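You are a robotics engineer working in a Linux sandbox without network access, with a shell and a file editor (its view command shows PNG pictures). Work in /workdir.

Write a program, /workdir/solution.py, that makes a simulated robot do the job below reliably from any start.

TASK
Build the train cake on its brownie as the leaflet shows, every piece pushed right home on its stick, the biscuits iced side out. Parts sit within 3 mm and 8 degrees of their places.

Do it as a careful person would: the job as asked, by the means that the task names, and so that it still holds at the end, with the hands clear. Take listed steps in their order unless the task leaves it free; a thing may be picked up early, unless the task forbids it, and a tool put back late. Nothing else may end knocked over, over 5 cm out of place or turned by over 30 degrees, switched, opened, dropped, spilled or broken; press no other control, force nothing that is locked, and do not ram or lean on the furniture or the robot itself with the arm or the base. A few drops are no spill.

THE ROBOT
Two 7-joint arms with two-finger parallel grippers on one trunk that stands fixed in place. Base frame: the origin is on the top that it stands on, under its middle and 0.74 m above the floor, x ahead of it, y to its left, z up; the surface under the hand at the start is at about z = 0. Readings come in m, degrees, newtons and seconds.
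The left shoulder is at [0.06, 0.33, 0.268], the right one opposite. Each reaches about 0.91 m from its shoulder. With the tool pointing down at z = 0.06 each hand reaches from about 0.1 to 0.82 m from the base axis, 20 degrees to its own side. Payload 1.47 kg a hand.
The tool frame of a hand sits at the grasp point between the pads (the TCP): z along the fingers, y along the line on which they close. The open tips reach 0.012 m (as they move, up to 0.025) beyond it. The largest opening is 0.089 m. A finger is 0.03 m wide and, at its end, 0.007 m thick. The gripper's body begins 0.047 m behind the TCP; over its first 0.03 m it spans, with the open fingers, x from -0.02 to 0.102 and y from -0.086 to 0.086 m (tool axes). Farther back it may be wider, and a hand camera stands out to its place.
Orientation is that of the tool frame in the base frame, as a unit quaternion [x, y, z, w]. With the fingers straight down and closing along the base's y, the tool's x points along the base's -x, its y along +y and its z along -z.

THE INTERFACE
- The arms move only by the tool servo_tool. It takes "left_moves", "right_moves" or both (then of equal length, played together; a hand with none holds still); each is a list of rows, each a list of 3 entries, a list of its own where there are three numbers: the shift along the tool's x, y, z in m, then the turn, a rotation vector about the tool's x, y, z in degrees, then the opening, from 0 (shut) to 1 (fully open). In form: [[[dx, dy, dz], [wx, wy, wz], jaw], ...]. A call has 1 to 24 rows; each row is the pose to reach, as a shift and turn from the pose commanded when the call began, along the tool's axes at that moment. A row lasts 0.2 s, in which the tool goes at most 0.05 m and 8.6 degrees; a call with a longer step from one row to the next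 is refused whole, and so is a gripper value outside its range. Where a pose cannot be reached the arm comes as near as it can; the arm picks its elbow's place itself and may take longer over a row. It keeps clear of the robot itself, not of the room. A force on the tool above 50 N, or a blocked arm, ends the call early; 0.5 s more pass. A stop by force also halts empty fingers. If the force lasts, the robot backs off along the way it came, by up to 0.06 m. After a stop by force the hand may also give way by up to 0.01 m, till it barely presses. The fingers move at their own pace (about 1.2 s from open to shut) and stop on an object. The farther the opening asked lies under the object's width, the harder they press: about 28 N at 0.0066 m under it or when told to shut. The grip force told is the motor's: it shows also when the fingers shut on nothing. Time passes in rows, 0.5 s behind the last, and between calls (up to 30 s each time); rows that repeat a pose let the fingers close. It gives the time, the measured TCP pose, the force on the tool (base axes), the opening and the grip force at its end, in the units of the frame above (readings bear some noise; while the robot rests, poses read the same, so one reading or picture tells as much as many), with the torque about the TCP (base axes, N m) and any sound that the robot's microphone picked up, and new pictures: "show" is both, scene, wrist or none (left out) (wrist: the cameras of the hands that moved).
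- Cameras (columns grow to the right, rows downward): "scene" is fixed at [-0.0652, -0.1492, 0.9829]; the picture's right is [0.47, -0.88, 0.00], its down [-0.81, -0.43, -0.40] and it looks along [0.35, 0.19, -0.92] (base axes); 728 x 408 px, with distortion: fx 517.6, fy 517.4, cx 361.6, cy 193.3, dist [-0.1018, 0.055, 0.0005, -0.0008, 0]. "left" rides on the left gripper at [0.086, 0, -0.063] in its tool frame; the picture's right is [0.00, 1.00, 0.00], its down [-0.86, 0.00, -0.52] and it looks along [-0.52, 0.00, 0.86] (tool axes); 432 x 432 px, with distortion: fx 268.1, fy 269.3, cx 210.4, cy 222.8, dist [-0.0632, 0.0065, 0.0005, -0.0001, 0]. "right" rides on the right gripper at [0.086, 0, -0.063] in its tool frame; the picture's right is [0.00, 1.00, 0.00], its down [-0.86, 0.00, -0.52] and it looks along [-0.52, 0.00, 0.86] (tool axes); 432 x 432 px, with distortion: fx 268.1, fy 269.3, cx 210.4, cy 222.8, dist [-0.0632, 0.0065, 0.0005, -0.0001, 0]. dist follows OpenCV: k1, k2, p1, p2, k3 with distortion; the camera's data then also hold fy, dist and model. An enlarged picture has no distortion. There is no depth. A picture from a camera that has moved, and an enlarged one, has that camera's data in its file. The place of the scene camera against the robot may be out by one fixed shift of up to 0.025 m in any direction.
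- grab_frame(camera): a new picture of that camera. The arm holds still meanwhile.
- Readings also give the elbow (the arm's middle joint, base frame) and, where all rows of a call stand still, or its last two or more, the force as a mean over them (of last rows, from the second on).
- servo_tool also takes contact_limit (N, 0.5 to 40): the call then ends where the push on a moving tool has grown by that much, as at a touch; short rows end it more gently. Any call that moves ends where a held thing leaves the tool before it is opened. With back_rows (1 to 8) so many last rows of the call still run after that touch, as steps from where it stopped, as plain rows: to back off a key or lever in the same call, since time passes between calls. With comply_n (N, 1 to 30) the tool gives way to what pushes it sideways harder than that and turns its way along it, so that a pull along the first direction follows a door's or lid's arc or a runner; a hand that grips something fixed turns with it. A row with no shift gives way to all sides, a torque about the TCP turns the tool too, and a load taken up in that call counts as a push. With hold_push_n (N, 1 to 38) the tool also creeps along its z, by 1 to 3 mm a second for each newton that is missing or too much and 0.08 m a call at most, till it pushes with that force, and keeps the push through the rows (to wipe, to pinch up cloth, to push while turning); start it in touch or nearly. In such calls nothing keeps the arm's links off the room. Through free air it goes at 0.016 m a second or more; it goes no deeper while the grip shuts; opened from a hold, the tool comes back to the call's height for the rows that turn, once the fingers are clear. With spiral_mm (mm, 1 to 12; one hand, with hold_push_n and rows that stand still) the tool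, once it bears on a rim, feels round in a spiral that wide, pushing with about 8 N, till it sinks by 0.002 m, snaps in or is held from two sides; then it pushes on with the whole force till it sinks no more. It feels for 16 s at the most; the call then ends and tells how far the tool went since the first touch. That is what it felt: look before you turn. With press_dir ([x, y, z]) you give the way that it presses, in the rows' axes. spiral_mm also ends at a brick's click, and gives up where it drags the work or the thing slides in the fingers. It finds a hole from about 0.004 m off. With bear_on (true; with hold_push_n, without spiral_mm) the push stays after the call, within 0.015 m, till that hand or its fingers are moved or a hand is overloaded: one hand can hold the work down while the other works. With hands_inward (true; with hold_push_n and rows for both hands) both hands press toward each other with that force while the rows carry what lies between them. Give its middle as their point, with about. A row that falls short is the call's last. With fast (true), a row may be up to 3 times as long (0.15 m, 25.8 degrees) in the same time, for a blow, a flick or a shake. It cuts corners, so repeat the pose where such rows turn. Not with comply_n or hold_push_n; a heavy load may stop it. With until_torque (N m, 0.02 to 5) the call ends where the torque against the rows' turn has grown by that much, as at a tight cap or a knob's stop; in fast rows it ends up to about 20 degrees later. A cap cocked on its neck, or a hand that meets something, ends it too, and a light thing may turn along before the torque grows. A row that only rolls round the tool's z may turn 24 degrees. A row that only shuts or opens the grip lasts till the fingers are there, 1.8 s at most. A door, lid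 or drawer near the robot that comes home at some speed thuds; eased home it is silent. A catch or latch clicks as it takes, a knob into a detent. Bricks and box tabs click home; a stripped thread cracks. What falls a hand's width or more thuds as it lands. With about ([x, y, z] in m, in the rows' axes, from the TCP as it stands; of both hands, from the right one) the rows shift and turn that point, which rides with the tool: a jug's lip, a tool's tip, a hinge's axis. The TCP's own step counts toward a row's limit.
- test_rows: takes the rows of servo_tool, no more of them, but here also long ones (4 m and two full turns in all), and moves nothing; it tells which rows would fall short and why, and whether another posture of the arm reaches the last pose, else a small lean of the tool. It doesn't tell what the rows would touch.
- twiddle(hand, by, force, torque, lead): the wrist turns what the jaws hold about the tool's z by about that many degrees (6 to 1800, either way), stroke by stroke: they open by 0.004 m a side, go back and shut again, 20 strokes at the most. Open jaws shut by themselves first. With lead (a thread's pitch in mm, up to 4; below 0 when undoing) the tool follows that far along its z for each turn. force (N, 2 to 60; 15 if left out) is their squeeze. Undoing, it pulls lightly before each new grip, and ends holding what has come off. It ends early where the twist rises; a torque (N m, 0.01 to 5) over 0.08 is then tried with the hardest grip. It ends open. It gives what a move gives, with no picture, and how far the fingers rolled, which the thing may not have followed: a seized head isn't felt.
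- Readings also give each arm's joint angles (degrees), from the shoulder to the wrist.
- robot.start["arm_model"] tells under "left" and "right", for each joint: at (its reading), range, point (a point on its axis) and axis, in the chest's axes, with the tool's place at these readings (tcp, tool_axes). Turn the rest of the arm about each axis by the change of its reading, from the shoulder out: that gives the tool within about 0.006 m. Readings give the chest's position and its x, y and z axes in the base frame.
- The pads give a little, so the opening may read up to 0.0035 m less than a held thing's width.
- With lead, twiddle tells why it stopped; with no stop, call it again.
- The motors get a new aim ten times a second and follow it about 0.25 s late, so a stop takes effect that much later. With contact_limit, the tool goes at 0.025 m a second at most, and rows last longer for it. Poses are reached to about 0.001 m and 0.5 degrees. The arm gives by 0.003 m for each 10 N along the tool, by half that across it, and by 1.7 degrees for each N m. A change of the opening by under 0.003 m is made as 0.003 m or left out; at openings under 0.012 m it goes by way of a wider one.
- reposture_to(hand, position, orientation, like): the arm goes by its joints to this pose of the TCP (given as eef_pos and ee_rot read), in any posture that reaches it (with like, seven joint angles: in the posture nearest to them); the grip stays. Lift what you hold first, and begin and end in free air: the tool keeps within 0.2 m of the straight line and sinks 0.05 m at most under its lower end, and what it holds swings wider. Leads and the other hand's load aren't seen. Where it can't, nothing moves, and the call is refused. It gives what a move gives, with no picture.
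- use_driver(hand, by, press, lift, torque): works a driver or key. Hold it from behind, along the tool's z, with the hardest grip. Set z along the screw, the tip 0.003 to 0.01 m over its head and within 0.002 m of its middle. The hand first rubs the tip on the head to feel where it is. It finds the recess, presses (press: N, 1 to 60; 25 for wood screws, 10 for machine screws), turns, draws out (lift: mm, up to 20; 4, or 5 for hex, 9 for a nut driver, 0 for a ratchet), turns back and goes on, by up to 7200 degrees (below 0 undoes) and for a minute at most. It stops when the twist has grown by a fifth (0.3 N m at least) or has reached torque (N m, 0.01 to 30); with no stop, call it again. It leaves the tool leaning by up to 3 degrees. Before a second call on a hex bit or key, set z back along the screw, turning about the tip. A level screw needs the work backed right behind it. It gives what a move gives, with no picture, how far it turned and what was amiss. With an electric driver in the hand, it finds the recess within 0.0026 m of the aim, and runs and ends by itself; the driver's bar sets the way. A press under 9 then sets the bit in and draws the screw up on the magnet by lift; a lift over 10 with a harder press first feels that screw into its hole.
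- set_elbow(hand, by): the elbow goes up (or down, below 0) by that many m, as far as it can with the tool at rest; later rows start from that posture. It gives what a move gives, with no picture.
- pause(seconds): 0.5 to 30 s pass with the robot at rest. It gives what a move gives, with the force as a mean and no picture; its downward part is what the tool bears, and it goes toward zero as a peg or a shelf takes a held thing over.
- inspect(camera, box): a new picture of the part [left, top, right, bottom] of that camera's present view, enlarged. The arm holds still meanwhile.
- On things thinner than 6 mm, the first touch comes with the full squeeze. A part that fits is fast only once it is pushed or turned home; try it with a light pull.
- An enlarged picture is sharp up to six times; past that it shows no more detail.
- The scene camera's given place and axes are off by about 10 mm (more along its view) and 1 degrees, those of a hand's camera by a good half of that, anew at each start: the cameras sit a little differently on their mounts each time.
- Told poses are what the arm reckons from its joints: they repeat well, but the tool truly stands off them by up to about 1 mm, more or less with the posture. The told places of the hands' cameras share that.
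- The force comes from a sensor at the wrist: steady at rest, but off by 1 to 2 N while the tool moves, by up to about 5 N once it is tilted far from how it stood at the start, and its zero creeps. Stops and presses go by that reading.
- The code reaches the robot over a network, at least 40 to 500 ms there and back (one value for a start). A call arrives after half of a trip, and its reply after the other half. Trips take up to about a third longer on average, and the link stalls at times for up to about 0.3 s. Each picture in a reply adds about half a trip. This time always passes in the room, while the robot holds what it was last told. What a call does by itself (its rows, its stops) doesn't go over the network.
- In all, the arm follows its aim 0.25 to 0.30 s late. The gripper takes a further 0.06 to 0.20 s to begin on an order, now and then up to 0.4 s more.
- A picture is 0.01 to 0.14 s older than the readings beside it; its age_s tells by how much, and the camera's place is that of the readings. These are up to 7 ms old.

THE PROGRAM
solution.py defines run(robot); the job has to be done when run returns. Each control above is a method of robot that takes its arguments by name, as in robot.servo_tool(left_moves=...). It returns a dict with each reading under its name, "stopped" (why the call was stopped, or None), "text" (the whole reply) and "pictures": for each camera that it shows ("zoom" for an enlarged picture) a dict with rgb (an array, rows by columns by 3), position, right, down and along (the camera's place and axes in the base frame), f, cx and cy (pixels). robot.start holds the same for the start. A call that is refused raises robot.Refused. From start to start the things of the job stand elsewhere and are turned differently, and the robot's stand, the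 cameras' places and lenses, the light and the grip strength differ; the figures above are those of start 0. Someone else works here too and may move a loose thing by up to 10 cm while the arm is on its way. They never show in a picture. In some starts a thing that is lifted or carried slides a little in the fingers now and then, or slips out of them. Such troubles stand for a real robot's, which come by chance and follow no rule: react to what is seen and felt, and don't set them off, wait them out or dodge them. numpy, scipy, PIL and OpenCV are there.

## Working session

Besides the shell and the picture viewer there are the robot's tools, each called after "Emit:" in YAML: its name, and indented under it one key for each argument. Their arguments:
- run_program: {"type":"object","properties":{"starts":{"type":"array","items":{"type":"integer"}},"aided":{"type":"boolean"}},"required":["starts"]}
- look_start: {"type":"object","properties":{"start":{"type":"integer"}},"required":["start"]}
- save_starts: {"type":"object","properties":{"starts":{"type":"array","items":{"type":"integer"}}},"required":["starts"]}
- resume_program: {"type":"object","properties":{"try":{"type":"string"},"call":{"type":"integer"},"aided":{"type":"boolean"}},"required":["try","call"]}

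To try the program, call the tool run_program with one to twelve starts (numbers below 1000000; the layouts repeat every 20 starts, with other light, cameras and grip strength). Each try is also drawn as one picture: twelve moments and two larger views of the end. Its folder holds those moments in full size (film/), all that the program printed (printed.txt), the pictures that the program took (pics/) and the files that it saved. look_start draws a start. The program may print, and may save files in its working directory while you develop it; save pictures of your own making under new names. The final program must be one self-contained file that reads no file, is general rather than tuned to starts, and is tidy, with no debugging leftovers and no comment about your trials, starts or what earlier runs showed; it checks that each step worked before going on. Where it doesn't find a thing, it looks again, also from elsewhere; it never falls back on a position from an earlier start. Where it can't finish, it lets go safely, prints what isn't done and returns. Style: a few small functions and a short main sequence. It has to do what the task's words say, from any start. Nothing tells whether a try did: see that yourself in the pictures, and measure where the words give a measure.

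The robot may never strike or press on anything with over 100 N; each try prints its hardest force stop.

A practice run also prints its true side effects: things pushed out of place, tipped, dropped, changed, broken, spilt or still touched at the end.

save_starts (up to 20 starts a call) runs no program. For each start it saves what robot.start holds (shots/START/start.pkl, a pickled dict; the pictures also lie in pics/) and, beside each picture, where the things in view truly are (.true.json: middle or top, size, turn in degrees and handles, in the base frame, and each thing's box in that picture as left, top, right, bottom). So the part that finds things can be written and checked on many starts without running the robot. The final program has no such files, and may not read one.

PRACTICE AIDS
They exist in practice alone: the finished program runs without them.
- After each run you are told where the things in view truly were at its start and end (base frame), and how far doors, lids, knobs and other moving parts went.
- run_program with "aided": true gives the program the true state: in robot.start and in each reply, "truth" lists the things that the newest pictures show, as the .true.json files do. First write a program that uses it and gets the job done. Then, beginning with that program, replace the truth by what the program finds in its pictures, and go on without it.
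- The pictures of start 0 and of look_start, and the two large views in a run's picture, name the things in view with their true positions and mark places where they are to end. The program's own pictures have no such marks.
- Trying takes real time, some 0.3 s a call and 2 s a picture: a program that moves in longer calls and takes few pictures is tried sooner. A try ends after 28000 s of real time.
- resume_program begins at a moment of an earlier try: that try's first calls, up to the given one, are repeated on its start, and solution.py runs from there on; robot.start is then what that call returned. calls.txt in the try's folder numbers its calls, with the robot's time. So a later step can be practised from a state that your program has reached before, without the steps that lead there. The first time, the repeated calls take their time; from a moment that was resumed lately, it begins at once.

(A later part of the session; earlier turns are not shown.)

View /workdir/v/scenes0.png

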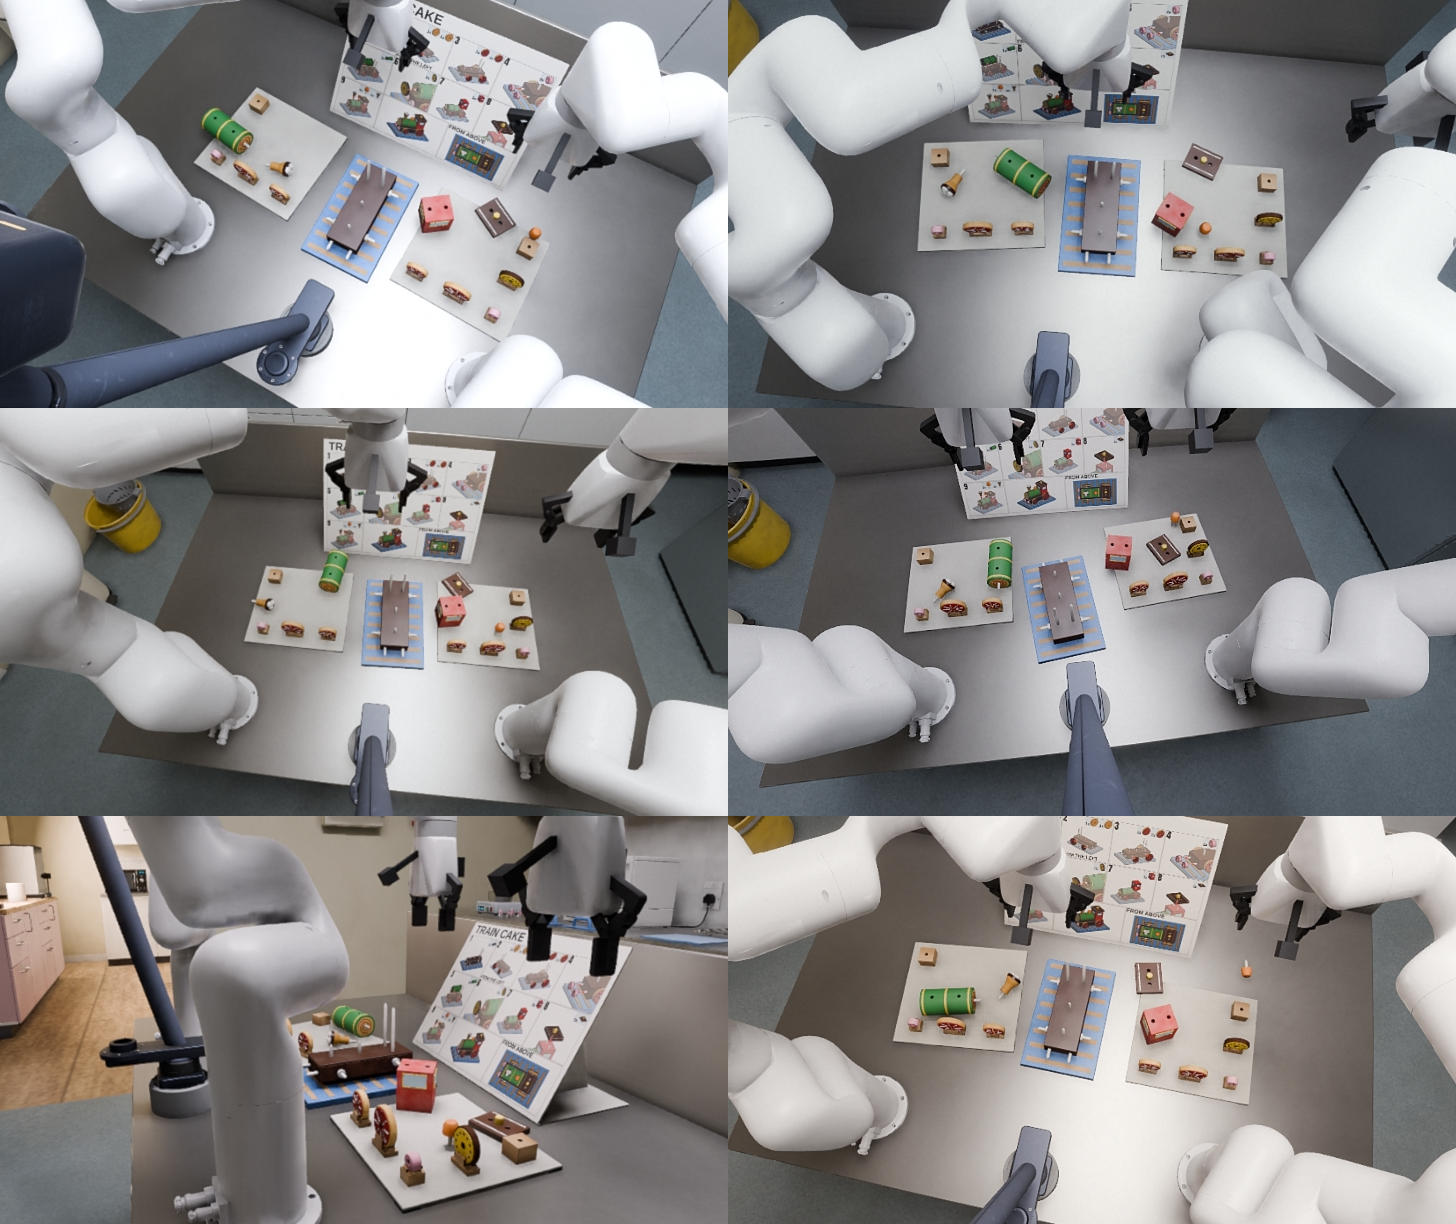

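View /workdir/v/scenes6.png

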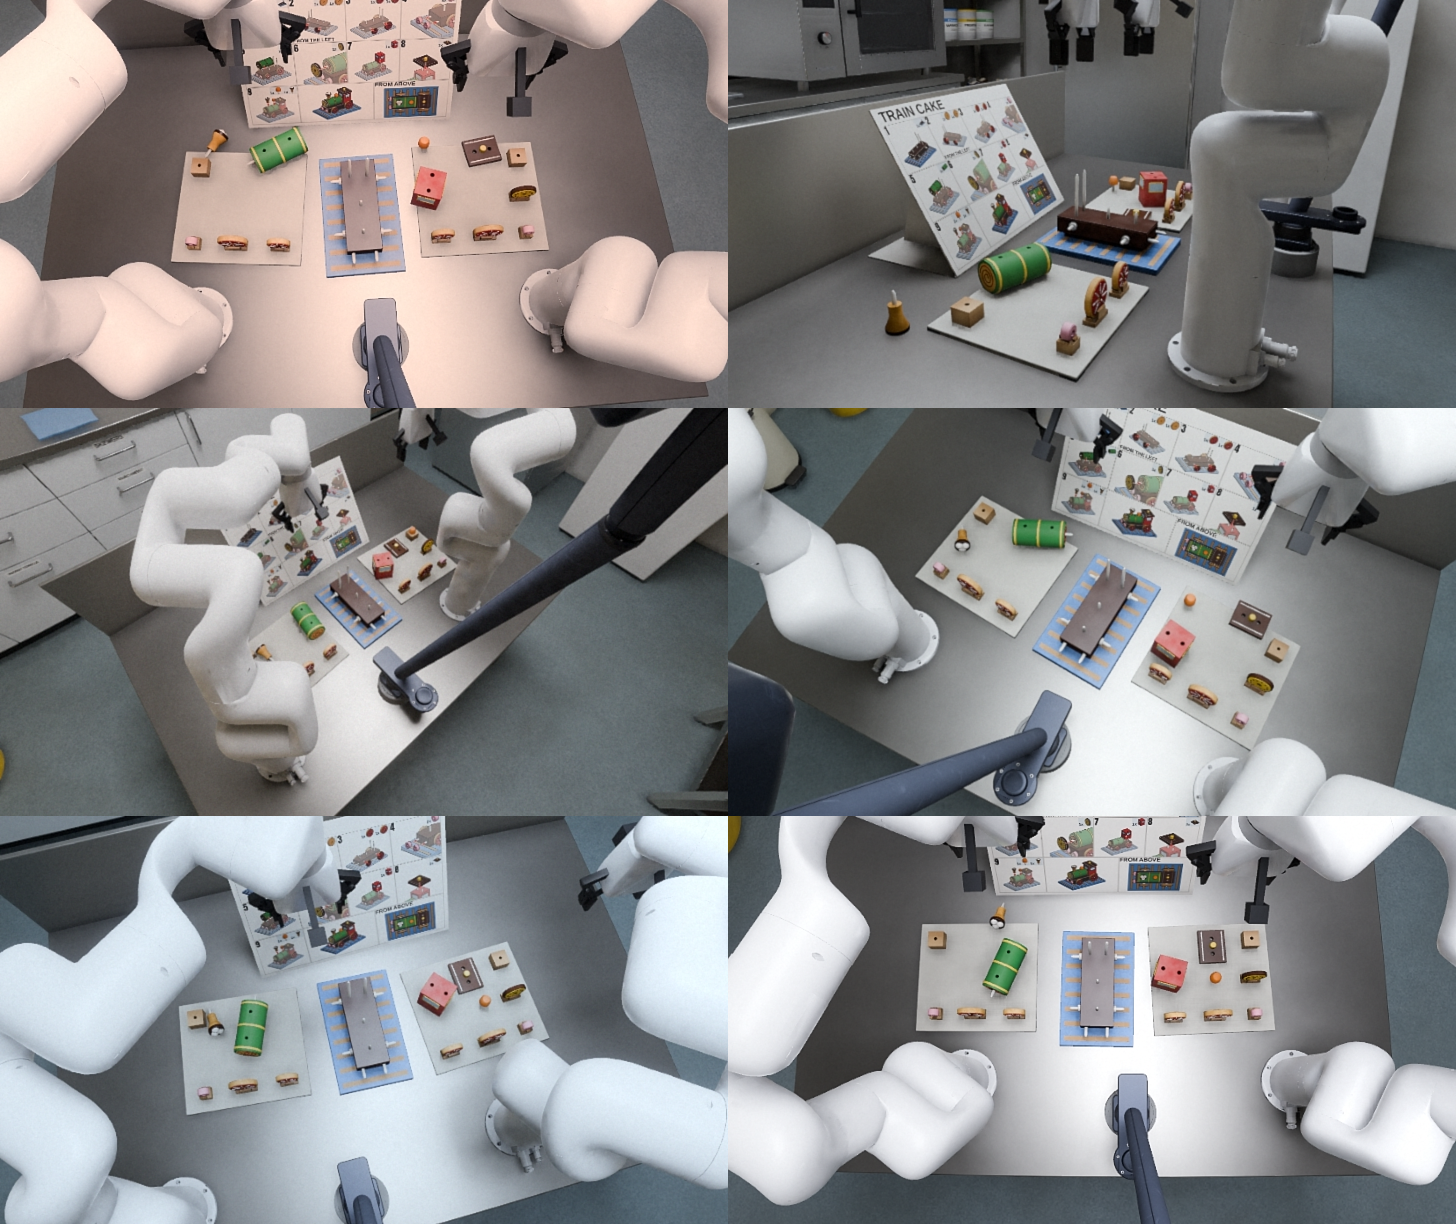

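View /workdir/v/scenes12.png

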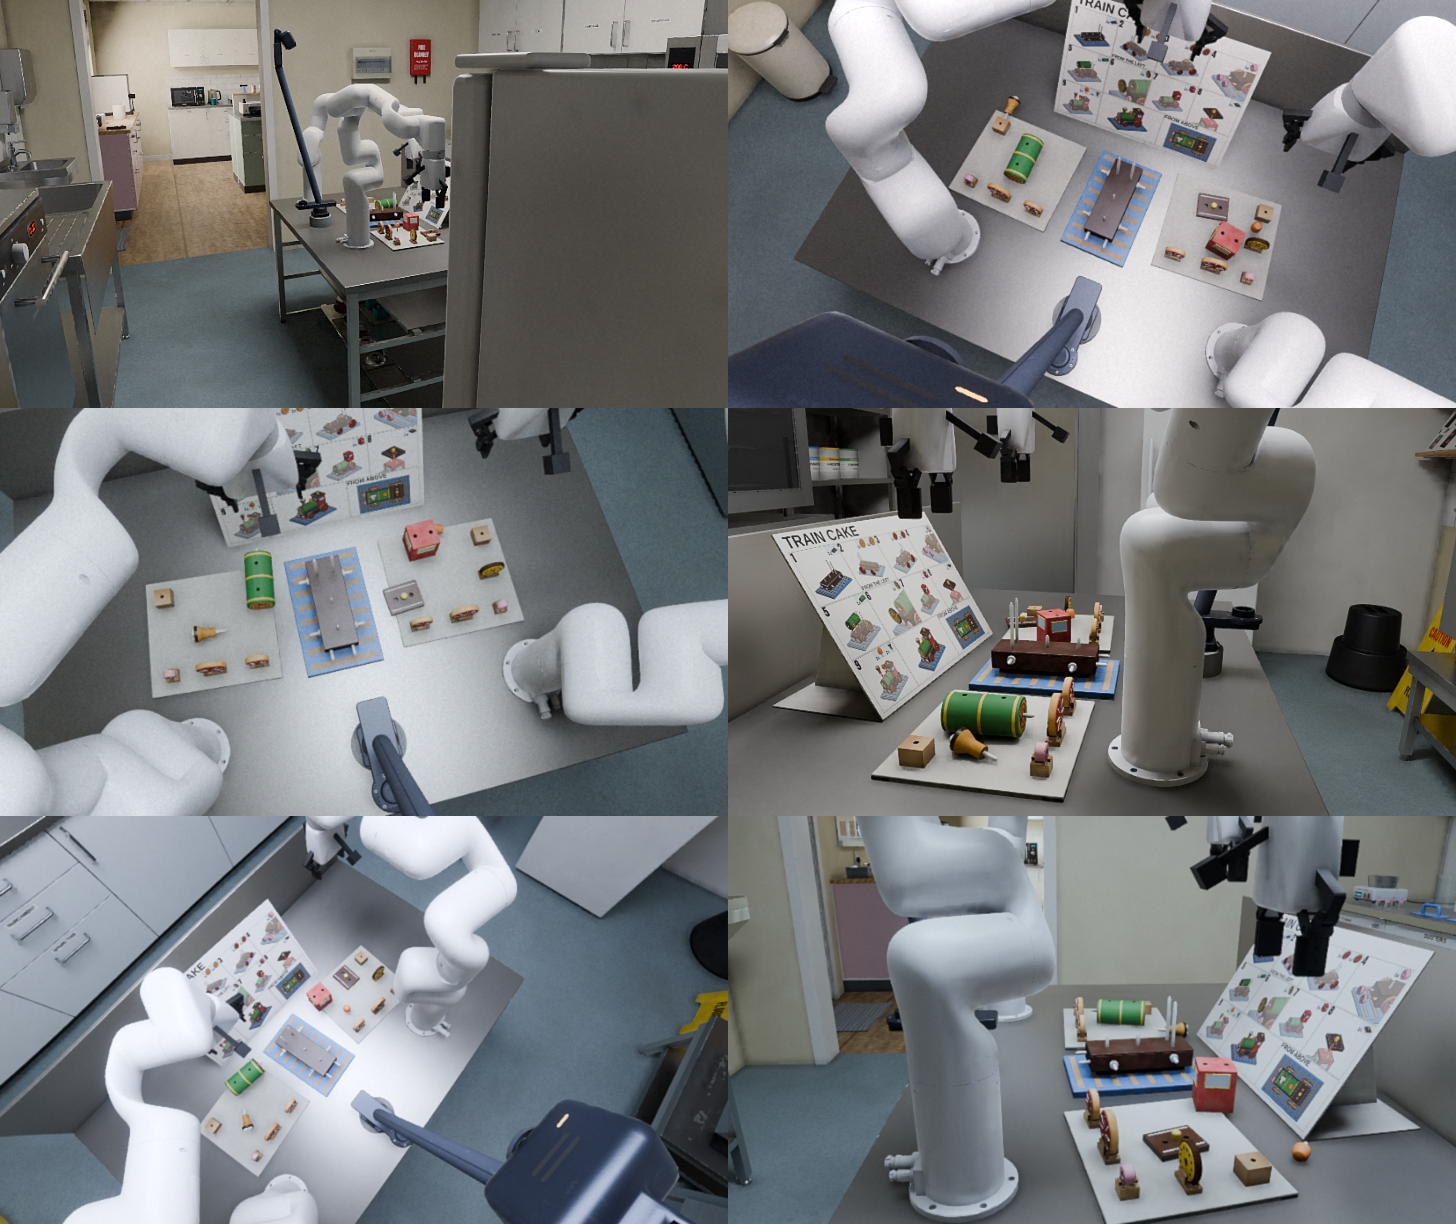

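```bash
cd /workdir; python - <<'E'
import json,pickle
names=["brownie chassis","first train cake board","second train cake board","train cake leaflet","swiss roll boiler","wafer funnel","cake cab","chocolate roof","gumdrop dome"]
for s in range(20):
    T={}
    for c in ('scene','left','right'):
        for o in json.load(open(f'shots/{s}/pics/000_{c}.true.json'))['things']: T.setdefault(o['name'],o)
    st=pickle.load(open(f'shots/{s}/start.pkl','rb'))
    print(s,' | '.join(f"{n.split()[0][:4]+n.split()[-1][:3]} {T[n]['centre'][0]*1000:.0f},{T[n]['centre'][1]*1000:.0f},{T[n]['centre'][2]*1000:.0f} y{T[n]['yaw']:.0f}"+(f" t{T[n]['tilt']}" if T[n]['tilt'] else '') if n in T else n+'?' for n in names))
    print('     ',st['left_eef_pos'],st['right_eef_pos'],st['left_ee_rot'],st['chest position'],st['pictures']['scene']['position'],st['pictures']['scene']['f'],st['pictures']['left']['f'],st['pictures']['left']['rgb'].shape,st['arm_model']['left']['point'][0])
E
```

```text
0 browcha 253,19,69 y-89 | firsboa 293,265,16 y-94 | secoboa 272,-221,16 y-92 | trailea 539,-7,133 y-90 | swisboi 277,355,33 y-10 | wafefun 260,228,19 y11 t78 | cakecab 313,-115,42 y125 | chocroo 377,-226,19 y58 | gumddom 375,-309,28 y13
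      [0.4536, 0.0915, 0.2669] [0.3945, -0.2409, 0.272] [0.001, 1.0, 0.0, 0.0] [0.0001, -0.0, 0.2679] [-0.0652 -0.1492  0.9829] 517.6 268.1 (432, 432, 3) [0.06, 0.33, 0.0]
1 browcha 313,-66,69 y-90 | firsboa 337,175,16 y-83 | secoboa 325,-315,16 y-90 | trailea 598,17,133 y-88 | swisboi 382,102,33 y150 | wafefun 358,229,19 y-117 t78 | cakecab 311,-203,42 y61 | chocroo 438,-268,19 y67 | gumddom 292,-270,28 y-39
      [0.4614, -0.0402, 0.2331] [0.3613, -0.4538, 0.3629] [0.0, 1.0, 0.0, 0.0] [-0.0001, -0.0001, 0.268] [ 0.0352 -0.06    0.9992] 517.6 268.1 (432, 432, 3) [0.06, 0.33, 0.0]
2 browcha 304,-28,69 y-88 | firsboa 325,215,16 y-90 | secoboa 325,-265,16 y-90 | trailea 605,-25,133 y-90 | swisboi 433,141,33 y83 | wafefun 317,319,19 y-14 t78 | cakecab 328,-163,42 y100 | chocroo 424,-193,19 y36 | gumddom 302,-290,28 y112
      [0.39, 0.0377, 0.3303] [0.3406, -0.3137, 0.3405] [0.0, 1.0, 0.0, 0.001] [-0.0, 0.0, 0.268] [-0.076   0.0084  0.7549] 332.5 268.1 (432, 432, 3) [0.06, 0.33, 0.0]
3 browcha 235,28,69 y96 | firsboa 325,265,16 y-90 | secoboa 335,-229,16 y-85 | trailea 601,39,133 y-92 | swisboi 340,162,33 y-93 | wafefun 295,304,19 y40 t78 | cakecab 339,-116,42 y77 | chocroo 354,-232,19 y24 | gumddom 432,-275,28 y-1
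      [0.3739, 0.1147, 0.3291] [0.3459, -0.1845, 0.3535] [0.0, 1.0, 0.001, -0.002] [0.0001, 0.0, 0.2682] [-0.0811 -0.0093  0.751 ] 362.6 268.1 (432, 432, 3) [0.06, 0.33, 0.0]
4 browcha 304,-15,69 y-89 | firsboa 304,238,16 y-74 | secoboa 319,-263,16 y-91 | trailea 587,-73,133 y-92 | swisboi 403,246,33 y10 | wafefun 346,170,19 y-107 t78 | cakecab 344,-156,42 y-37 | chocroo 414,-277,19 y102 | gumddom 323,-290,28 y79
      [0.4626, 0.0139, 0.2807] [0.3961, -0.3947, 0.2787] [0.0, 1.0, 0.0, 0.001] [0.0001, 0.0001, 0.268] [-0.0255 -0.8392  0.3589] 517.6 268.1 (432, 432, 3) [0.06, 0.33, 0.0]
5 browcha 321,-4,69 y-91 | firsboa 324,229,16 y-84 | secoboa 325,-265,16 y-90 | trailea 605,-25,133 y-90 | swisboi 297,236,33 y14 | wafefun 351,138,19 y66 t79 | cakecab 328,-184,42 y116 | chocroo 439,-151,19 y-167 | gumddom 507,-358,11 y114 t93
      [0.3876, 0.0538, 0.2909] [0.443, -0.3177, 0.2911] [0.001, 1.0, -0.001, 0.0] [-0.0, -0.0002, 0.268] [-0.0405 -0.0894  1.0156] 517.6 268.1 (432, 432, 3) [0.06, 0.33, 0.0]
6 browcha 253,21,69 y-88 | firsboa 280,257,16 y-94 | secoboa 275,-215,16 y-90 | trailea 547,33,133 y-90 | swisboi 382,185,33 y-155 | wafefun 409,314,17 y-123 t91 | cakecab 285,-110,42 y162 | chocroo 371,-232,19 y100 | gumddom 386,-112,28 y-11
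      [0.4271, 0.1775, 0.305] [0.3507, -0.1744, 0.3285] [0.0, 1.0, 0.0, 0.0] [-0.0003, 0.0, 0.268] [-0.052   0.0418  0.9767] 517.6 268.1 (432, 432, 3) [0.06, 0.33, 0.0]
7 browcha 318,64,69 y-91 | firsboa 313,317,16 y-92 | secoboa 328,-182,16 y-90 | trailea 593,92,133 y-88 | swisboi 389,266,33 y-22 | wafefun 469,454,30 y165 t180 | cakecab 313,-186,42 y-59 | chocroo 311,-72,19 y97 | gumddom 424,-225,28 y129
      [0.3767, 0.1069, 0.3492] [0.3539, -0.167, 0.3521] [0.0, 1.0, 0.0, 0.0] [0.0, 0.0001, 0.2679] [-0.0175  0.8912  0.4038] 517.6 268.1 (432, 432, 3) [0.06, 0.33, 0.0]
8 browcha 256,-84,69 y-91 | firsboa 260,165,16 y-86 | secoboa 282,-325,16 y-94 | trailea 534,-82,133 y-91 | swisboi 311,65,33 y85 | wafefun 294,213,19 y97 t78 | cakecab 303,-229,42 y-119 | chocroo 347,-334,19 y-4 | gumddom 351,-415,32 y-94
      [0.4577, -0.0677, 0.2329] [0.441, -0.4648, 0.2831] [0.0, 1.0, 0.0, 0.0] [0.0001, 0.0, 0.268] [-0.169   0.2578  0.8826] 342.0 268.1 (432, 432, 3) [0.06, 0.33, 0.0]
9 browcha 260,14,69 y-96 | firsboa 283,253,16 y-97 | secoboa 273,-230,16 y-96 | trailea 539,0,133 y-90 | swisboi 371,189,33 y21 | wafefun 302,345,19 y-53 t78 | cakecab 259,-137,42 y77 | chocroo 381,-257,19 y-93 | gumddom 360,-135,28 y-9
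      [0.4387, 0.1466, 0.2564] [0.4031, -0.2274, 0.3244] [0.001, 1.0, 0.0, 0.0] [0.0, -0.0002, 0.2679] [-0.0798 -0.138   0.9669] 517.6 268.1 (432, 432, 3) [0.06, 0.33, 0.0]
10 browcha 320,-87,69 y-92 | firsboa 342,162,16 y-95 | secoboa 315,-323,16 y-87 | trailea 587,-113,133 y-88 | swisboi 380,131,33 y71 | wafefun 415,209,19 y-85 t78 | cakecab 345,-246,42 y42 | chocroo 380,-325,19 y3 | gumddom 311,-341,28 y125
      [0.4624, -0.0295, 0.2872] [0.3705, -0.5277, 0.284] [-0.001, 1.0, 0.0, 0.001] [0.0001, -0.0, 0.2679] [ 0.0468 -0.0137  1.0158] 517.6 268.1 (432, 432, 3) [0.06, 0.33, 0.0]
11 browcha 250,64,69 y-91 | firsboa 275,315,16 y-90 | secoboa 272,-171,16 y-87 | trailea 550,72,133 y-90 | swisboi 282,255,33 y-113 | wafefun 411,270,13 y-95 t67 | cakecab 272,-78,42 y74 | chocroo 338,-173,19 y3 | gumddom 268,-174,28 y-30
      [0.4054, 0.2235, 0.332] [0.3654, -0.1408, 0.3247] [0.001, 1.0, 0.0, 0.0] [-0.0001, -0.0, 0.2678] [0.0539 0.0714 1.0119] 502.0 268.1 (432, 432, 3) [0.06, 0.33, 0.0]
12 browcha 275,-77,69 y-102 | firsboa 275,165,16 y-90 | secoboa 276,-331,16 y-91 | trailea 555,-75,133 y-90 | swisboi 378,90,33 y98 | wafer funnel? | cakecab 337,-252,42 y-91 | chocroo 381,-349,19 y-3 | gumddom 270,-255,28 y173
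      [0.4616, -0.0364, 0.2332] [0.1903, -0.7088, 0.2622] [0.0, 1.0, 0.0, 0.0] [0.0, -0.0, 0.268] [-0.6476 -2.1926  0.7061] 517.6 268.1 (432, 432, 3) [0.06, 0.33, 0.0]
13 browcha 262,24,69 y-92 | first train cake board? | secoboa 292,-220,16 y-86 | trailea 536,40,133 y-90 | swisboi 292,254,33 y91 | wafefun 396,350,13 y-102 t85 | cakecab 270,-232,42 y81 | chocroo 345,-188,19 y102 | gumddom 328,-289,28 y-10
      [0.462, 0.0147, 0.3529] [0.3694, -0.2789, 0.3317] [0.001, 1.0, 0.001, 0.0] [-0.0001, -0.0001, 0.2679] [-0.0772 -0.0624  0.9716] 456.3 268.1 (432, 432, 3) [0.06, 0.33, 0.0]
14 browcha 270,25,69 y-90 | firsboa 284,264,16 y-94 | secoboa 278,-220,16 y-91 | trailea 547,-4,133 y-89 | swisboi 362,151,33 y84 | wafefun 276,265,19 y172 t78 | cakecab 360,-176,42 y-88 | chocroo 260,-117,19 y95 | gumddom 388,-215,19 y1 t93
      [0.3807, 0.0911, 0.3098] [0.3678, -0.2812, 0.3471] [0.0, 1.0, 0.0, 0.0] [0.0002, 0.0001, 0.2681] [-3.000e-04  4.060e-02  9.937e-01] 517.6 268.1 (432, 432, 3) [0.06, 0.33, 0.0]
15 browcha 255,93,69 y-88 | firsboa 275,315,16 y-90 | secoboa 287,-166,16 y-86 | trailea 535,93,133 y-93 | swisboi 286,311,33 y-88 | wafefun 280,379,19 y77 t78 | cakecab 279,-53,42 y126 | chocroo 382,-184,19 y24 | gumddom 272,-195,28 y82
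      [0.3938, 0.2437, 0.3023] [0.3727, -0.1216, 0.3409] [0.0, 1.0, 0.0, 0.0] [-0.0001, 0.0001, 0.2681] [0.0683 0.8835 0.3363] 517.6 268.1 (432, 432, 3) [0.06, 0.33, 0.0]
16 browcha 271,-18,69 y-86 | firsboa 282,222,16 y-85 | secoboa 272,-270,16 y-96 | trailea 532,-41,133 y-94 | swisboi 367,144,33 y-9 | wafefun 289,239,19 y-115 t78 | cakecab 351,-171,42 y79 | chocroo 337,-283,19 y-6 | gumddom 264,-196,28 y-62
      [0.3828, 0.0809, 0.2946] [0.504, -0.4317, 0.2889] [0.0, 1.0, 0.001, 0.0] [0.0001, 0.0, 0.2679] [0.0189 0.0548 1.0531] 356.0 268.1 (432, 432, 3) [0.06, 0.33, 0.0]
17 browcha 313,-26,69 y-85 | firsboa 311,216,16 y-91 | secoboa 314,-272,16 y-81 | trailea 587,-49,133 y-85 | swisboi 315,229,33 y-102 | wafefun 418,152,17 y96 t94 | cakecab 410,-161,42 y171 | chocroo 326,-270,19 y17 | gumddom 490,-299,11 y156 t93
      [0.4629, 0.0099, 0.347] [0.4132, -0.3382, 0.2792] [0.0, 1.0, 0.0, 0.0] [-0.0001, -0.0001, 0.2681] [ 0.1746 -0.8552  0.384 ] 513.9 268.1 (432, 432, 3) [0.06, 0.33, 0.0]
18 browcha 335,-120,69 y-86 | firsboa 325,115,16 y-90 | secoboa 336,-360,16 y-86 | trailea 585,-148,133 y-91 | swisboi 391,87,33 y-109 | wafefun 294,216,19 y3 t79 | cakecab 318,-327,42 y-89 | chocroo 405,-316,19 y-67 | gumddom 405,-387,28 y155
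      [0.4947, -0.0112, 0.2614] [0.3825, -0.5145, 0.3289] [0.0, 1.0, 0.0, 0.0] [-0.0001, -0.0001, 0.268] [ 0.0488 -0.9241  0.3835] 517.6 268.1 (432, 432, 3) [0.06, 0.33, 0.0]
19 browcha 325,26,69 y-92 | firsboa 315,275,16 y-80 | secoboa 325,-210,16 y-89 | trailea 572,-10,133 y-89 | swisboi 339,219,33 y144 | wafefun 440,292,13 y-84 t67 | cakecab 301,-144,42 y93 | chocroo 390,-214,19 y1 | gumddom 328,-229,28 y2
      [0.3734, 0.1182, 0.3257] [0.3986, -0.235, 0.3219] [0.0, 1.0, 0.0, 0.0] [0.0001, -0.0001, 0.2678] [ 0.0346 -0.0574  0.9877] 517.6 268.1 (432, 432, 3) [0.06, 0.33, 0.0]
```

```bash
cd /workdir; cat > lib0.py <<'E'
import numpy as np, pickle, json, time
from scipy.spatial.transform import Rotation as Rot
from PIL import Image
DOWN=np.array([[-1,0,0],[0,1,0],[0,0,-1.]])
def Rz(a): return Rot.from_euler('z',a,degrees=True).as_matrix()
def Ry(a): return Rot.from_euler('y',a,degrees=True).as_matrix()
def Rx(a): return Rot.from_euler('x',a,degrees=True).as_matrix()
class B:
    def __init__(s,robot):
        s.r=robot; s.last=robot.start; s.jaw={'left':1.,'right':1.}
        s.cmd={h:s.pose(h) for h in ('left','right')}
        s.n=0
    def pose(s,h): return np.array(s.last[h+'_eef_pos']),Rot.from_quat(s.last[h+'_ee_rot']).as_matrix()
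    def go(s,h,p,R=None,jaw=None,step=0.04,ang=8,**kw):
        p0,R0=s.cmd[h]
        R=R0 if R is None else R
        p=np.array(p,float)
        if jaw is not None: s.jaw[h]=jaw
        rv=Rot.from_matrix(R0.T@R).as_rotvec(degrees=True)
        n=int(max(1,np.ceil(np.linalg.norm(p-p0)/step),np.ceil(np.linalg.norm(rv)/ang)))
        way=[(p0+(p-p0)*i/n,R0@Rot.from_rotvec(rv*i/n,degrees=True).as_matrix()) for i in range(1,n+1)]
        for k in range(0,n,24):
            p0,R0=s.cmd[h]
            rows=[[(R0.T@(a-p0)).tolist(),Rot.from_matrix(R0.T@b).as_rotvec(degrees=True).tolist(),s.jaw[h]] for a,b in way[k:k+24]]
            s.last=s.r.servo_tool(**{h+'_moves':rows},**kw)
            s.cmd[h]=way[k:k+24][-1]
            if s.last['stopped']:
                print('stopped',s.last['stopped']); s.cmd[h]=s.pose(h); break
        e=s.pose(h)[0]-p
        print(h,'to',np.round(p,3),'err',np.round(e*1000,1),'ang',np.round(Rot.from_matrix(s.pose(h)[1].T@R).magnitude()*57.3,2),s.last[h+'_joint angles'])
        return s.last
E
cat lib0.py > solution.py; cat >> solution.py <<'E'
def run(robot):
    b=B(robot)
    b.go('right',[0.3,-0.4,0.3])
    # left camera square to the leaflet
    R=Ry(-25)@DOWN
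    b.go('left',[0.3,0.0,0.35],DOWN)
    r=b.go('left',[0.33,-0.005,0.31],R,jaw=1)
    print(r['text'])
    r=robot.grab_frame(camera='left')
    print(r['text'],r.keys())
    for box in ([0,0,216,216],[216,0,432,216],[0,150,216,366],[216,150,432,366]):
        r=robot.inspect(camera='left',box=box)
        print(r['text'],{k:v for k,v in r['pictures']['zoom'].items() if k!='rgb'},r['pictures']['zoom']['rgb'].shape)
    b.go('left',[0.3,0.45,0.35],DOWN)
    r=robot.inspect(camera='scene',box=[320,0,580,195])
    print(r['text'],{k:v for k,v in r['pictures']['zoom'].items() if k!='rgb'},r['pictures']['zoom']['rgb'].shape)
E
```

```text
(no output)
```

Emit:
run_program:
  starts: [0]

```text
start 0: the program ran to its end; ended at 12 s after 10 calls; force stops 0; side effects: none; picture: runs/002_start0/film.png
truly, at the start (base frame, m): brownie chassis middle [0.253, 0.019, 0.069], turned -89.0 degrees; small biscuit wheel middle [0.208, 0.186, 0.037], turned -94.0 degrees; large biscuit wheel middle [0.214, 0.27, 0.043], turned -94.0 degrees; ring sweet middle [0.219, 0.35, 0.035], turned -94.0 degrees; small biscuit wheel middle [0.195, -0.133, 0.037], turned -92.0 degrees; large biscuit wheel middle [0.192, -0.218, 0.043], turned -92.0 degrees; ring sweet middle [0.189, -0.298, 0.035], turned -92.0 degrees; swiss roll boiler middle [0.277, 0.355, 0.033], turned -10.0 degrees; chocolate biscuit middle [0.264, -0.301, 0.04], turned -92.0 degrees; cake cab middle [0.313, -0.115, 0.042], turned 125.0 degrees; chocolate roof middle [0.377, -0.226, 0.019], turned 58.0 degrees; wafer funnel middle [0.26, 0.228, 0.019], turned 11.0 degrees; gumdrop dome middle [0.375, -0.309, 0.028], turned 13.0 degrees; train cake leaflet middle [0.539, -0.007, 0.133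], turned -90.0 degrees; second train cake board middle [0.272, -0.221, 0.016], turned -92.0 degrees; first train cake board middle [0.293, 0.265, 0.016], turned -94.0 degrees
truly, at the end (base frame, m): brownie chassis middle [0.253, 0.019, 0.069], turned -89.0 degrees; small biscuit wheel middle [0.208, 0.186, 0.037], turned -94.0 degrees; large biscuit wheel middle [0.214, 0.27, 0.043], turned -94.0 degrees; ring sweet middle [0.219, 0.35, 0.035], turned -94.0 degrees; small biscuit wheel middle [0.195, -0.133, 0.037], turned -92.0 degrees; large biscuit wheel middle [0.192, -0.218, 0.043], turned -92.0 degrees; ring sweet middle [0.189, -0.298, 0.035], turned -92.0 degrees; swiss roll boiler middle [0.277, 0.355, 0.033], turned -10.0 degrees; chocolate biscuit middle [0.264, -0.301, 0.04], turned -92.0 degrees; cake cab middle [0.313, -0.115, 0.042], turned 125.0 degrees; chocolate roof middle [0.377, -0.226, 0.019], turned 58.0 degrees; wafer funnel middle [0.26, 0.228, 0.019], turned 11.0 degrees; gumdrop dome middle [0.375, -0.309, 0.028], turned 13.0 degrees; second train cake board middle [0.272, -0.221, 0.016], turned -92.0 degrees; first train cake board middle [0.293, 0.265, 0.016], turned -94.0 degrees
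.4] ang 0.36 [34.2, -21.8, 23.4, 129.2, -14.7, 57.9, -116.3]
time: 5.4
left_eef_pos: [0.33, -0.0052, 0.3104]
left_ee_rot: [-0.003, 0.976, 0.001, 0.216]
left_contact_force: [0.2, 0.5, -0.1]
left_wrist_torque: [-0.08, 0.01, -0.04]
left_opening: 0.0888
left_grasp_force: 0.1
left_joint angles: [34.2, -21.8, 23.4, 129.2, -14.7, 57.9, -116.3]
left_elbow: [-0.005, 0.349, 0.5581]
right_eef_pos: [0.2997, -0.4003, 0.2999]
right_ee_rot: [0.0, 1.0, 0.001, 0.0]
right_contact_force: [0.2, 0.1, -0.1]
right_wrist_torque: [-0.02, 0.03, -0.01]
right_opening: 0.0888
right_grasp_force: 0.0
right_joint angles: [53.4, -68.9, -37.4, 139.2, -35.4, 102.2, -150.6]
right_elbow: [-0.069, -0.556, 0.4122]
left joints allow a turn about the tool's z of: [60.0, -340.0]
chest position: [0.0001, -0.0, 0.2679]
chest axes: [[1.0, 0.0, 0.0], [0.0, 1.0, 0.0], [0.0, 0.0, 1.0]]
taken dict_keys(['stopped', 'text', 'taken', 'pictures'])
1.84 times; it has an f, cx and cy of its own {'position': array([ 0.2245, -0.0064,  0.3316]), 'right': array([-4.5e-03,  1.0e+00,  8.0e-04]), 'down': array([0.5577, 0.0018, 0.8301]), 'along': array([ 0.83  ,  0.0042, -0.5577]), 'f': 492.2, 'cx': 421.0, 'cy': 444.4, 'age_s': 0.114} (432, 432, 3)
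1.82 times; it has an f, cx and cy of its own {'position': array([ 0.2246, -0.0064,  0.3316]), 'right': array([-4.6e-03,  1.0e+00,  7.0e-04]), 'down': array([0.5577, 0.0019, 0.8301]), 'along': array([ 0.83  ,  0.0042, -0.5577]), 'f': 487.9, 'cx': -10.2, 'cy': 443.5, 'age_s': 0.103} (432, 432, 3)
1.89 times; it has an f, cx and cy of its own {'position': array([ 0.2246, -0.0064,  0.3316]), 'right': array([-4.6e-03,  1.0e+00,  7.0e-04]), 'down': array([0.5577, 0.0019, 0.8301]), 'along': array([ 0.83  ,  0.0042, -0.5577]), 'f': 506.5, 'cx': 421.1, 'cy': 145.1, 'age_s': 0.099} (432, 432, 3)
1.88 times; it has an f, cx and cy of its own {'position': array([ 0.2245, -0.0064,  0.3316]), 'right': array([-4.6e-03,  1.0e+00,  7.0e-04]), 'down': array([0.5577, 0.0019, 0.8301]), 'along': array([ 0.83  ,  0.0042, -0.5577]), 'f': 502.8, 'cx': -10.7, 'cy': 145.2, 'age_s': 0.108} (432, 432, 3)
left to [0.3  0.45 0.35] err [-1.4 -0.2 -0.9] ang 0.43 [45.9, -62.7, -36.4, 128.6, -32.9, 105.5, -162.7]
2.03 times; it has an f, cx and cy of its own {'position': array([-0.0652, -0.1492,  0.9829]), 'right': array([ 0.4684, -0.8835,  0.    ]), 'down': array([-0.8111, -0.4301, -0.3963]), 'along': array([ 0.3502,  0.1857, -0.9181]), 'f': 1053.0, 'cx': 177.7, 'cy': 405.2, 'age_s': 0.082} (409, 728, 3)
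```

```bash
cd /workdir; ls -R runs/002_start0; cat runs/002_start0/calls.txt;  head -5 runs/002_start0/printed.txt; python - <<'E'
from PIL import Image
import glob
f=sorted(glob.glob('runs/002_start0/pics/*.png'));print(f)
E
```

```text
runs/002_start0:
calls.txt
film
film.png
pics
printed.txt
solution.py

runs/002_start0/film:
00_0s.png
01_0s.png
02_5s.png
03_5s.png
04_5s.png
05_5s.png
06_11s.png
07_11s.png
08_11s.png
09_11s.png
10_12s.png
11_12s.png

runs/002_start0/pics:
000_left.json
000_left.png
000_right.json
000_right.png
000_scene.json
000_scene.png
005_left.json
005_left.png
006_zoom.json
006_zoom.png
007_zoom.json
007_zoom.png
008_zoom.json
008_zoom.png
009_zoom.json
009_zoom.png
012_zoom.json
012_zoom.png
1 1.8 s servo_tool
2 3.7 s servo_tool
3 5.4 s servo_tool
4 5.7 s grab_frame
5 6.3 s inspect
6 6.8 s inspect
7 7.4 s inspect
8 7.9 s inspect
9 11.4 s servo_tool
10 11.8 s inspect
right to [ 0.3 -0.4  0.3] err [-0.5 -0.6  0. ] ang 0.32 [53.2, -69.2, -37.4, 139.3, -35.4, 102.1, -150.7]
left to [0.3  0.   0.35] err [-0.5 -0.3  0.2] ang 0.23 [35.8, -14.2, 15.8, 111.1, 3.7, 82.5, -129.4]
left to [ 0.33  -0.005  0.31 ] err [ 0.  -0.2  0.4] ang 0.36 [34.2, -21.8, 23.4, 129.2, -14.7, 57.9, -116.3]
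time: 5.4
left_eef_pos: [0.33, -0.0052, 0.3104]
['runs/002_start0/pics/000_left.png', 'runs/002_start0/pics/000_right.png', 'runs/002_start0/pics/000_scene.png', 'runs/002_start0/pics/005_left.png', 'runs/002_start0/pics/006_zoom.png', 'runs/002_start0/pics/007_zoom.png', 'runs/002_start0/pics/008_zoom.png', 'runs/002_start0/pics/009_zoom.png', 'runs/002_start0/pics/012_zoom.png']
```

View /workdir/runs/002_start0/film.png

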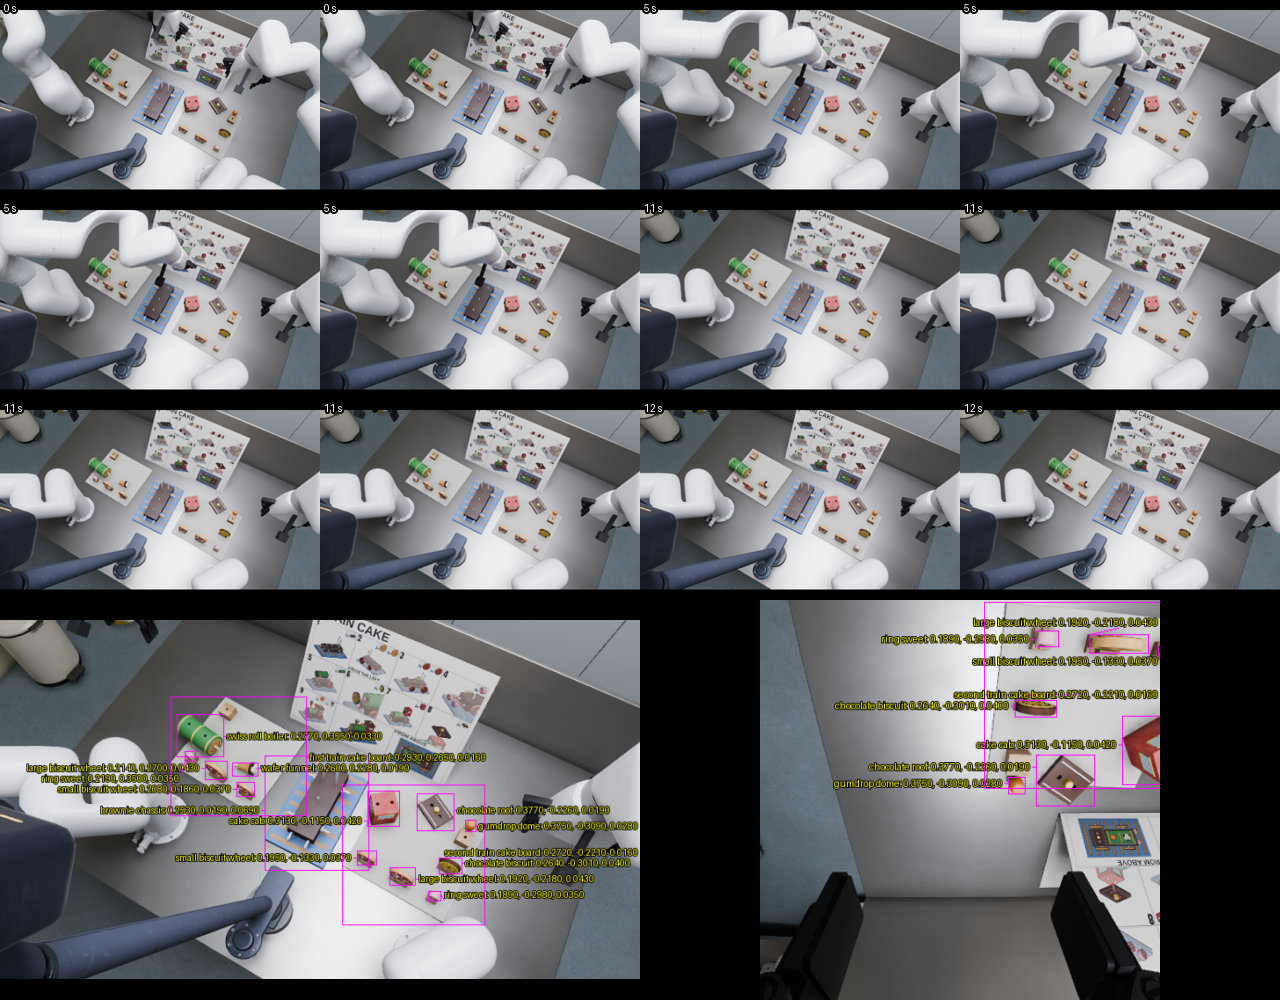

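```bash
cd /workdir; python - <<'E'
from PIL import Image
d='runs/002_start0/pics/'
W=Image.new('RGB',(432*3,864))
for i,f in enumerate(['006_zoom','007_zoom','005_left','008_zoom','009_zoom']):
    W.paste(Image.open(d+f+'.png'),((i%3)*432,(i//3)*432))
W.rotate(180).save('v/a.png')
E
```

```text
(no output)
```

View /workdir/v/a.png

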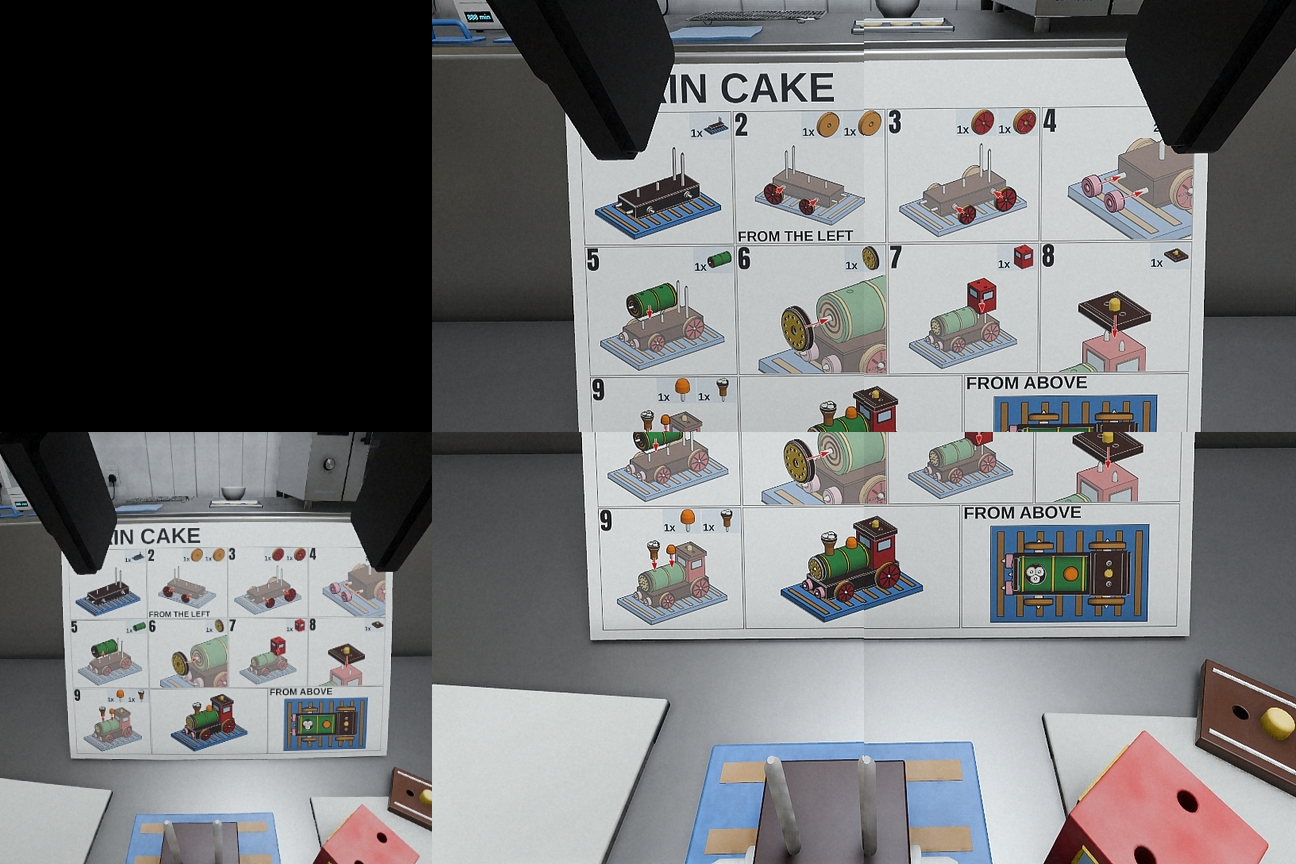

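```bash
cd /workdir; cat lib0.py > solution.py; cat >> solution.py <<'E'
def proj(pic,P):
    d=np.array(P)-pic['position']
    z=d@pic['along']
    return np.array([pic['cx']+pic['f']*(d@pic['right'])/z,pic['cy']+pic['f']*(d@pic['down'])/z])
def run(robot):
    b=B(robot)
    b.go('right',[0.3,-0.4,0.3])
    R=Ry(-25)@DOWN
    b.go('left',[0.3,0.0,0.35],DOWN)
    r=b.go('left',[0.33,-0.005,0.33],R,jaw=1)
    r=robot.grab_frame(camera='left')
    for y in (60,135,205):
      for x in (45,125,205,285):
        r=robot.inspect(camera='left',box=[x-5,y+20,x+85,y+110])
E
```

```text
(no output)
```

Emit:
run_program:
  starts: [0]

```text
start 0: the program ran to its end; ended at 12 s after 16 calls; force stops 0; side effects: none; picture: runs/003_start0/film.png
truly, at the start (base frame, m): brownie chassis middle [0.253, 0.019, 0.069], turned -89.0 degrees; small biscuit wheel middle [0.208, 0.186, 0.037], turned -94.0 degrees; large biscuit wheel middle [0.214, 0.27, 0.043], turned -94.0 degrees; ring sweet middle [0.219, 0.35, 0.035], turned -94.0 degrees; small biscuit wheel middle [0.195, -0.133, 0.037], turned -92.0 degrees; large biscuit wheel middle [0.192, -0.218, 0.043], turned -92.0 degrees; ring sweet middle [0.189, -0.298, 0.035], turned -92.0 degrees; swiss roll boiler middle [0.277, 0.355, 0.033], turned -10.0 degrees; chocolate biscuit middle [0.264, -0.301, 0.04], turned -92.0 degrees; cake cab middle [0.313, -0.115, 0.042], turned 125.0 degrees; chocolate roof middle [0.377, -0.226, 0.019], turned 58.0 degrees; wafer funnel middle [0.26, 0.228, 0.019], turned 11.0 degrees; gumdrop dome middle [0.375, -0.309, 0.028], turned 13.0 degrees; train cake leaflet middle [0.539, -0.007, 0.133], turned -90.0 degrees; second train cake board middle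 [0.272, -0.221, 0.016], turned -92.0 degrees; first train cake board middle [0.293, 0.265, 0.016], turned -94.0 degrees
truly, at the end (base frame, m): brownie chassis middle [0.253, 0.019, 0.069], turned -89.0 degrees; small biscuit wheel middle [0.208, 0.186, 0.037], turned -94.0 degrees; large biscuit wheel middle [0.214, 0.27, 0.043], turned -94.0 degrees; ring sweet middle [0.219, 0.35, 0.035], turned -94.0 degrees; small biscuit wheel middle [0.195, -0.133, 0.037], turned -92.0 degrees; large biscuit wheel middle [0.192, -0.218, 0.043], turned -92.0 degrees; ring sweet middle [0.189, -0.298, 0.035], turned -92.0 degrees; swiss roll boiler middle [0.277, 0.355, 0.033], turned -10.0 degrees; chocolate biscuit middle [0.264, -0.301, 0.04], turned -92.0 degrees; cake cab middle [0.313, -0.115, 0.042], turned 125.0 degrees; chocolate roof middle [0.377, -0.226, 0.019], turned 58.0 degrees; wafer funnel middle [0.26, 0.228, 0.019], turned 11.0 degrees; gumdrop dome middle [0.375, -0.309, 0.028], turned 13.0 degrees; train cake leaflet middle [0.539, -0.007, 0.133], turned -90.0 degrees; second train cake board middle [0.272, -0.221, 0.016], turned -92.0 degrees; first train cake board middle [0.293, 0.265, 0.016], turned -94.0 degrees
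right to [ 0.3 -0.4  0.3] err [-0.5  0.1  0.2] ang 0.32 [53.5, -69.2, -37.4, 139.2, -35.4, 102.2, -150.5]
left to [0.3  0.   0.35] err [-0.8 -0.3  0. ] ang 0.16 [35.8, -14.2, 15.8, 111.2, 3.7, 82.5, -129.4]
left to [ 0.33  -0.005  0.33 ] err [ 0.2 -0.3  1.3] ang 0.23 [34.3, -22.2, 22.9, 126.2, -14.0, 61.0, -117.7]
```

```bash
cd /workdir; cat > mont.py <<'E'
import sys,glob
from PIL import Image
def mont(files,out,cols=4,size=None,rot=False):
    ims=[Image.open(f).convert('RGB') if isinstance(f,str) else Image.fromarray(f) for f in files]
    if size: ims=[i.resize((size,int(size*i.height/i.width))) for i in ims]
    w=max(i.width for i in ims);h=max(i.height for i in ims)
    W=Image.new('RGB',(w*min(cols,len(ims)),h*((len(ims)+cols-1)//cols)))
    for k,i in enumerate(ims): W.paste(i,((k%cols)*w,(k//cols)*h))
    (W.rotate(180) if rot else W).save(out)
if __name__=='__main__':
    mont(sys.argv[3:],sys.argv[1],int(sys.argv[2]))
E
python -c "
from mont import *
mont(sorted(glob.glob('runs/003_start0/pics/*zoom.png')),'v/a.png',4,None,True)"
```

```text
(no output)
```

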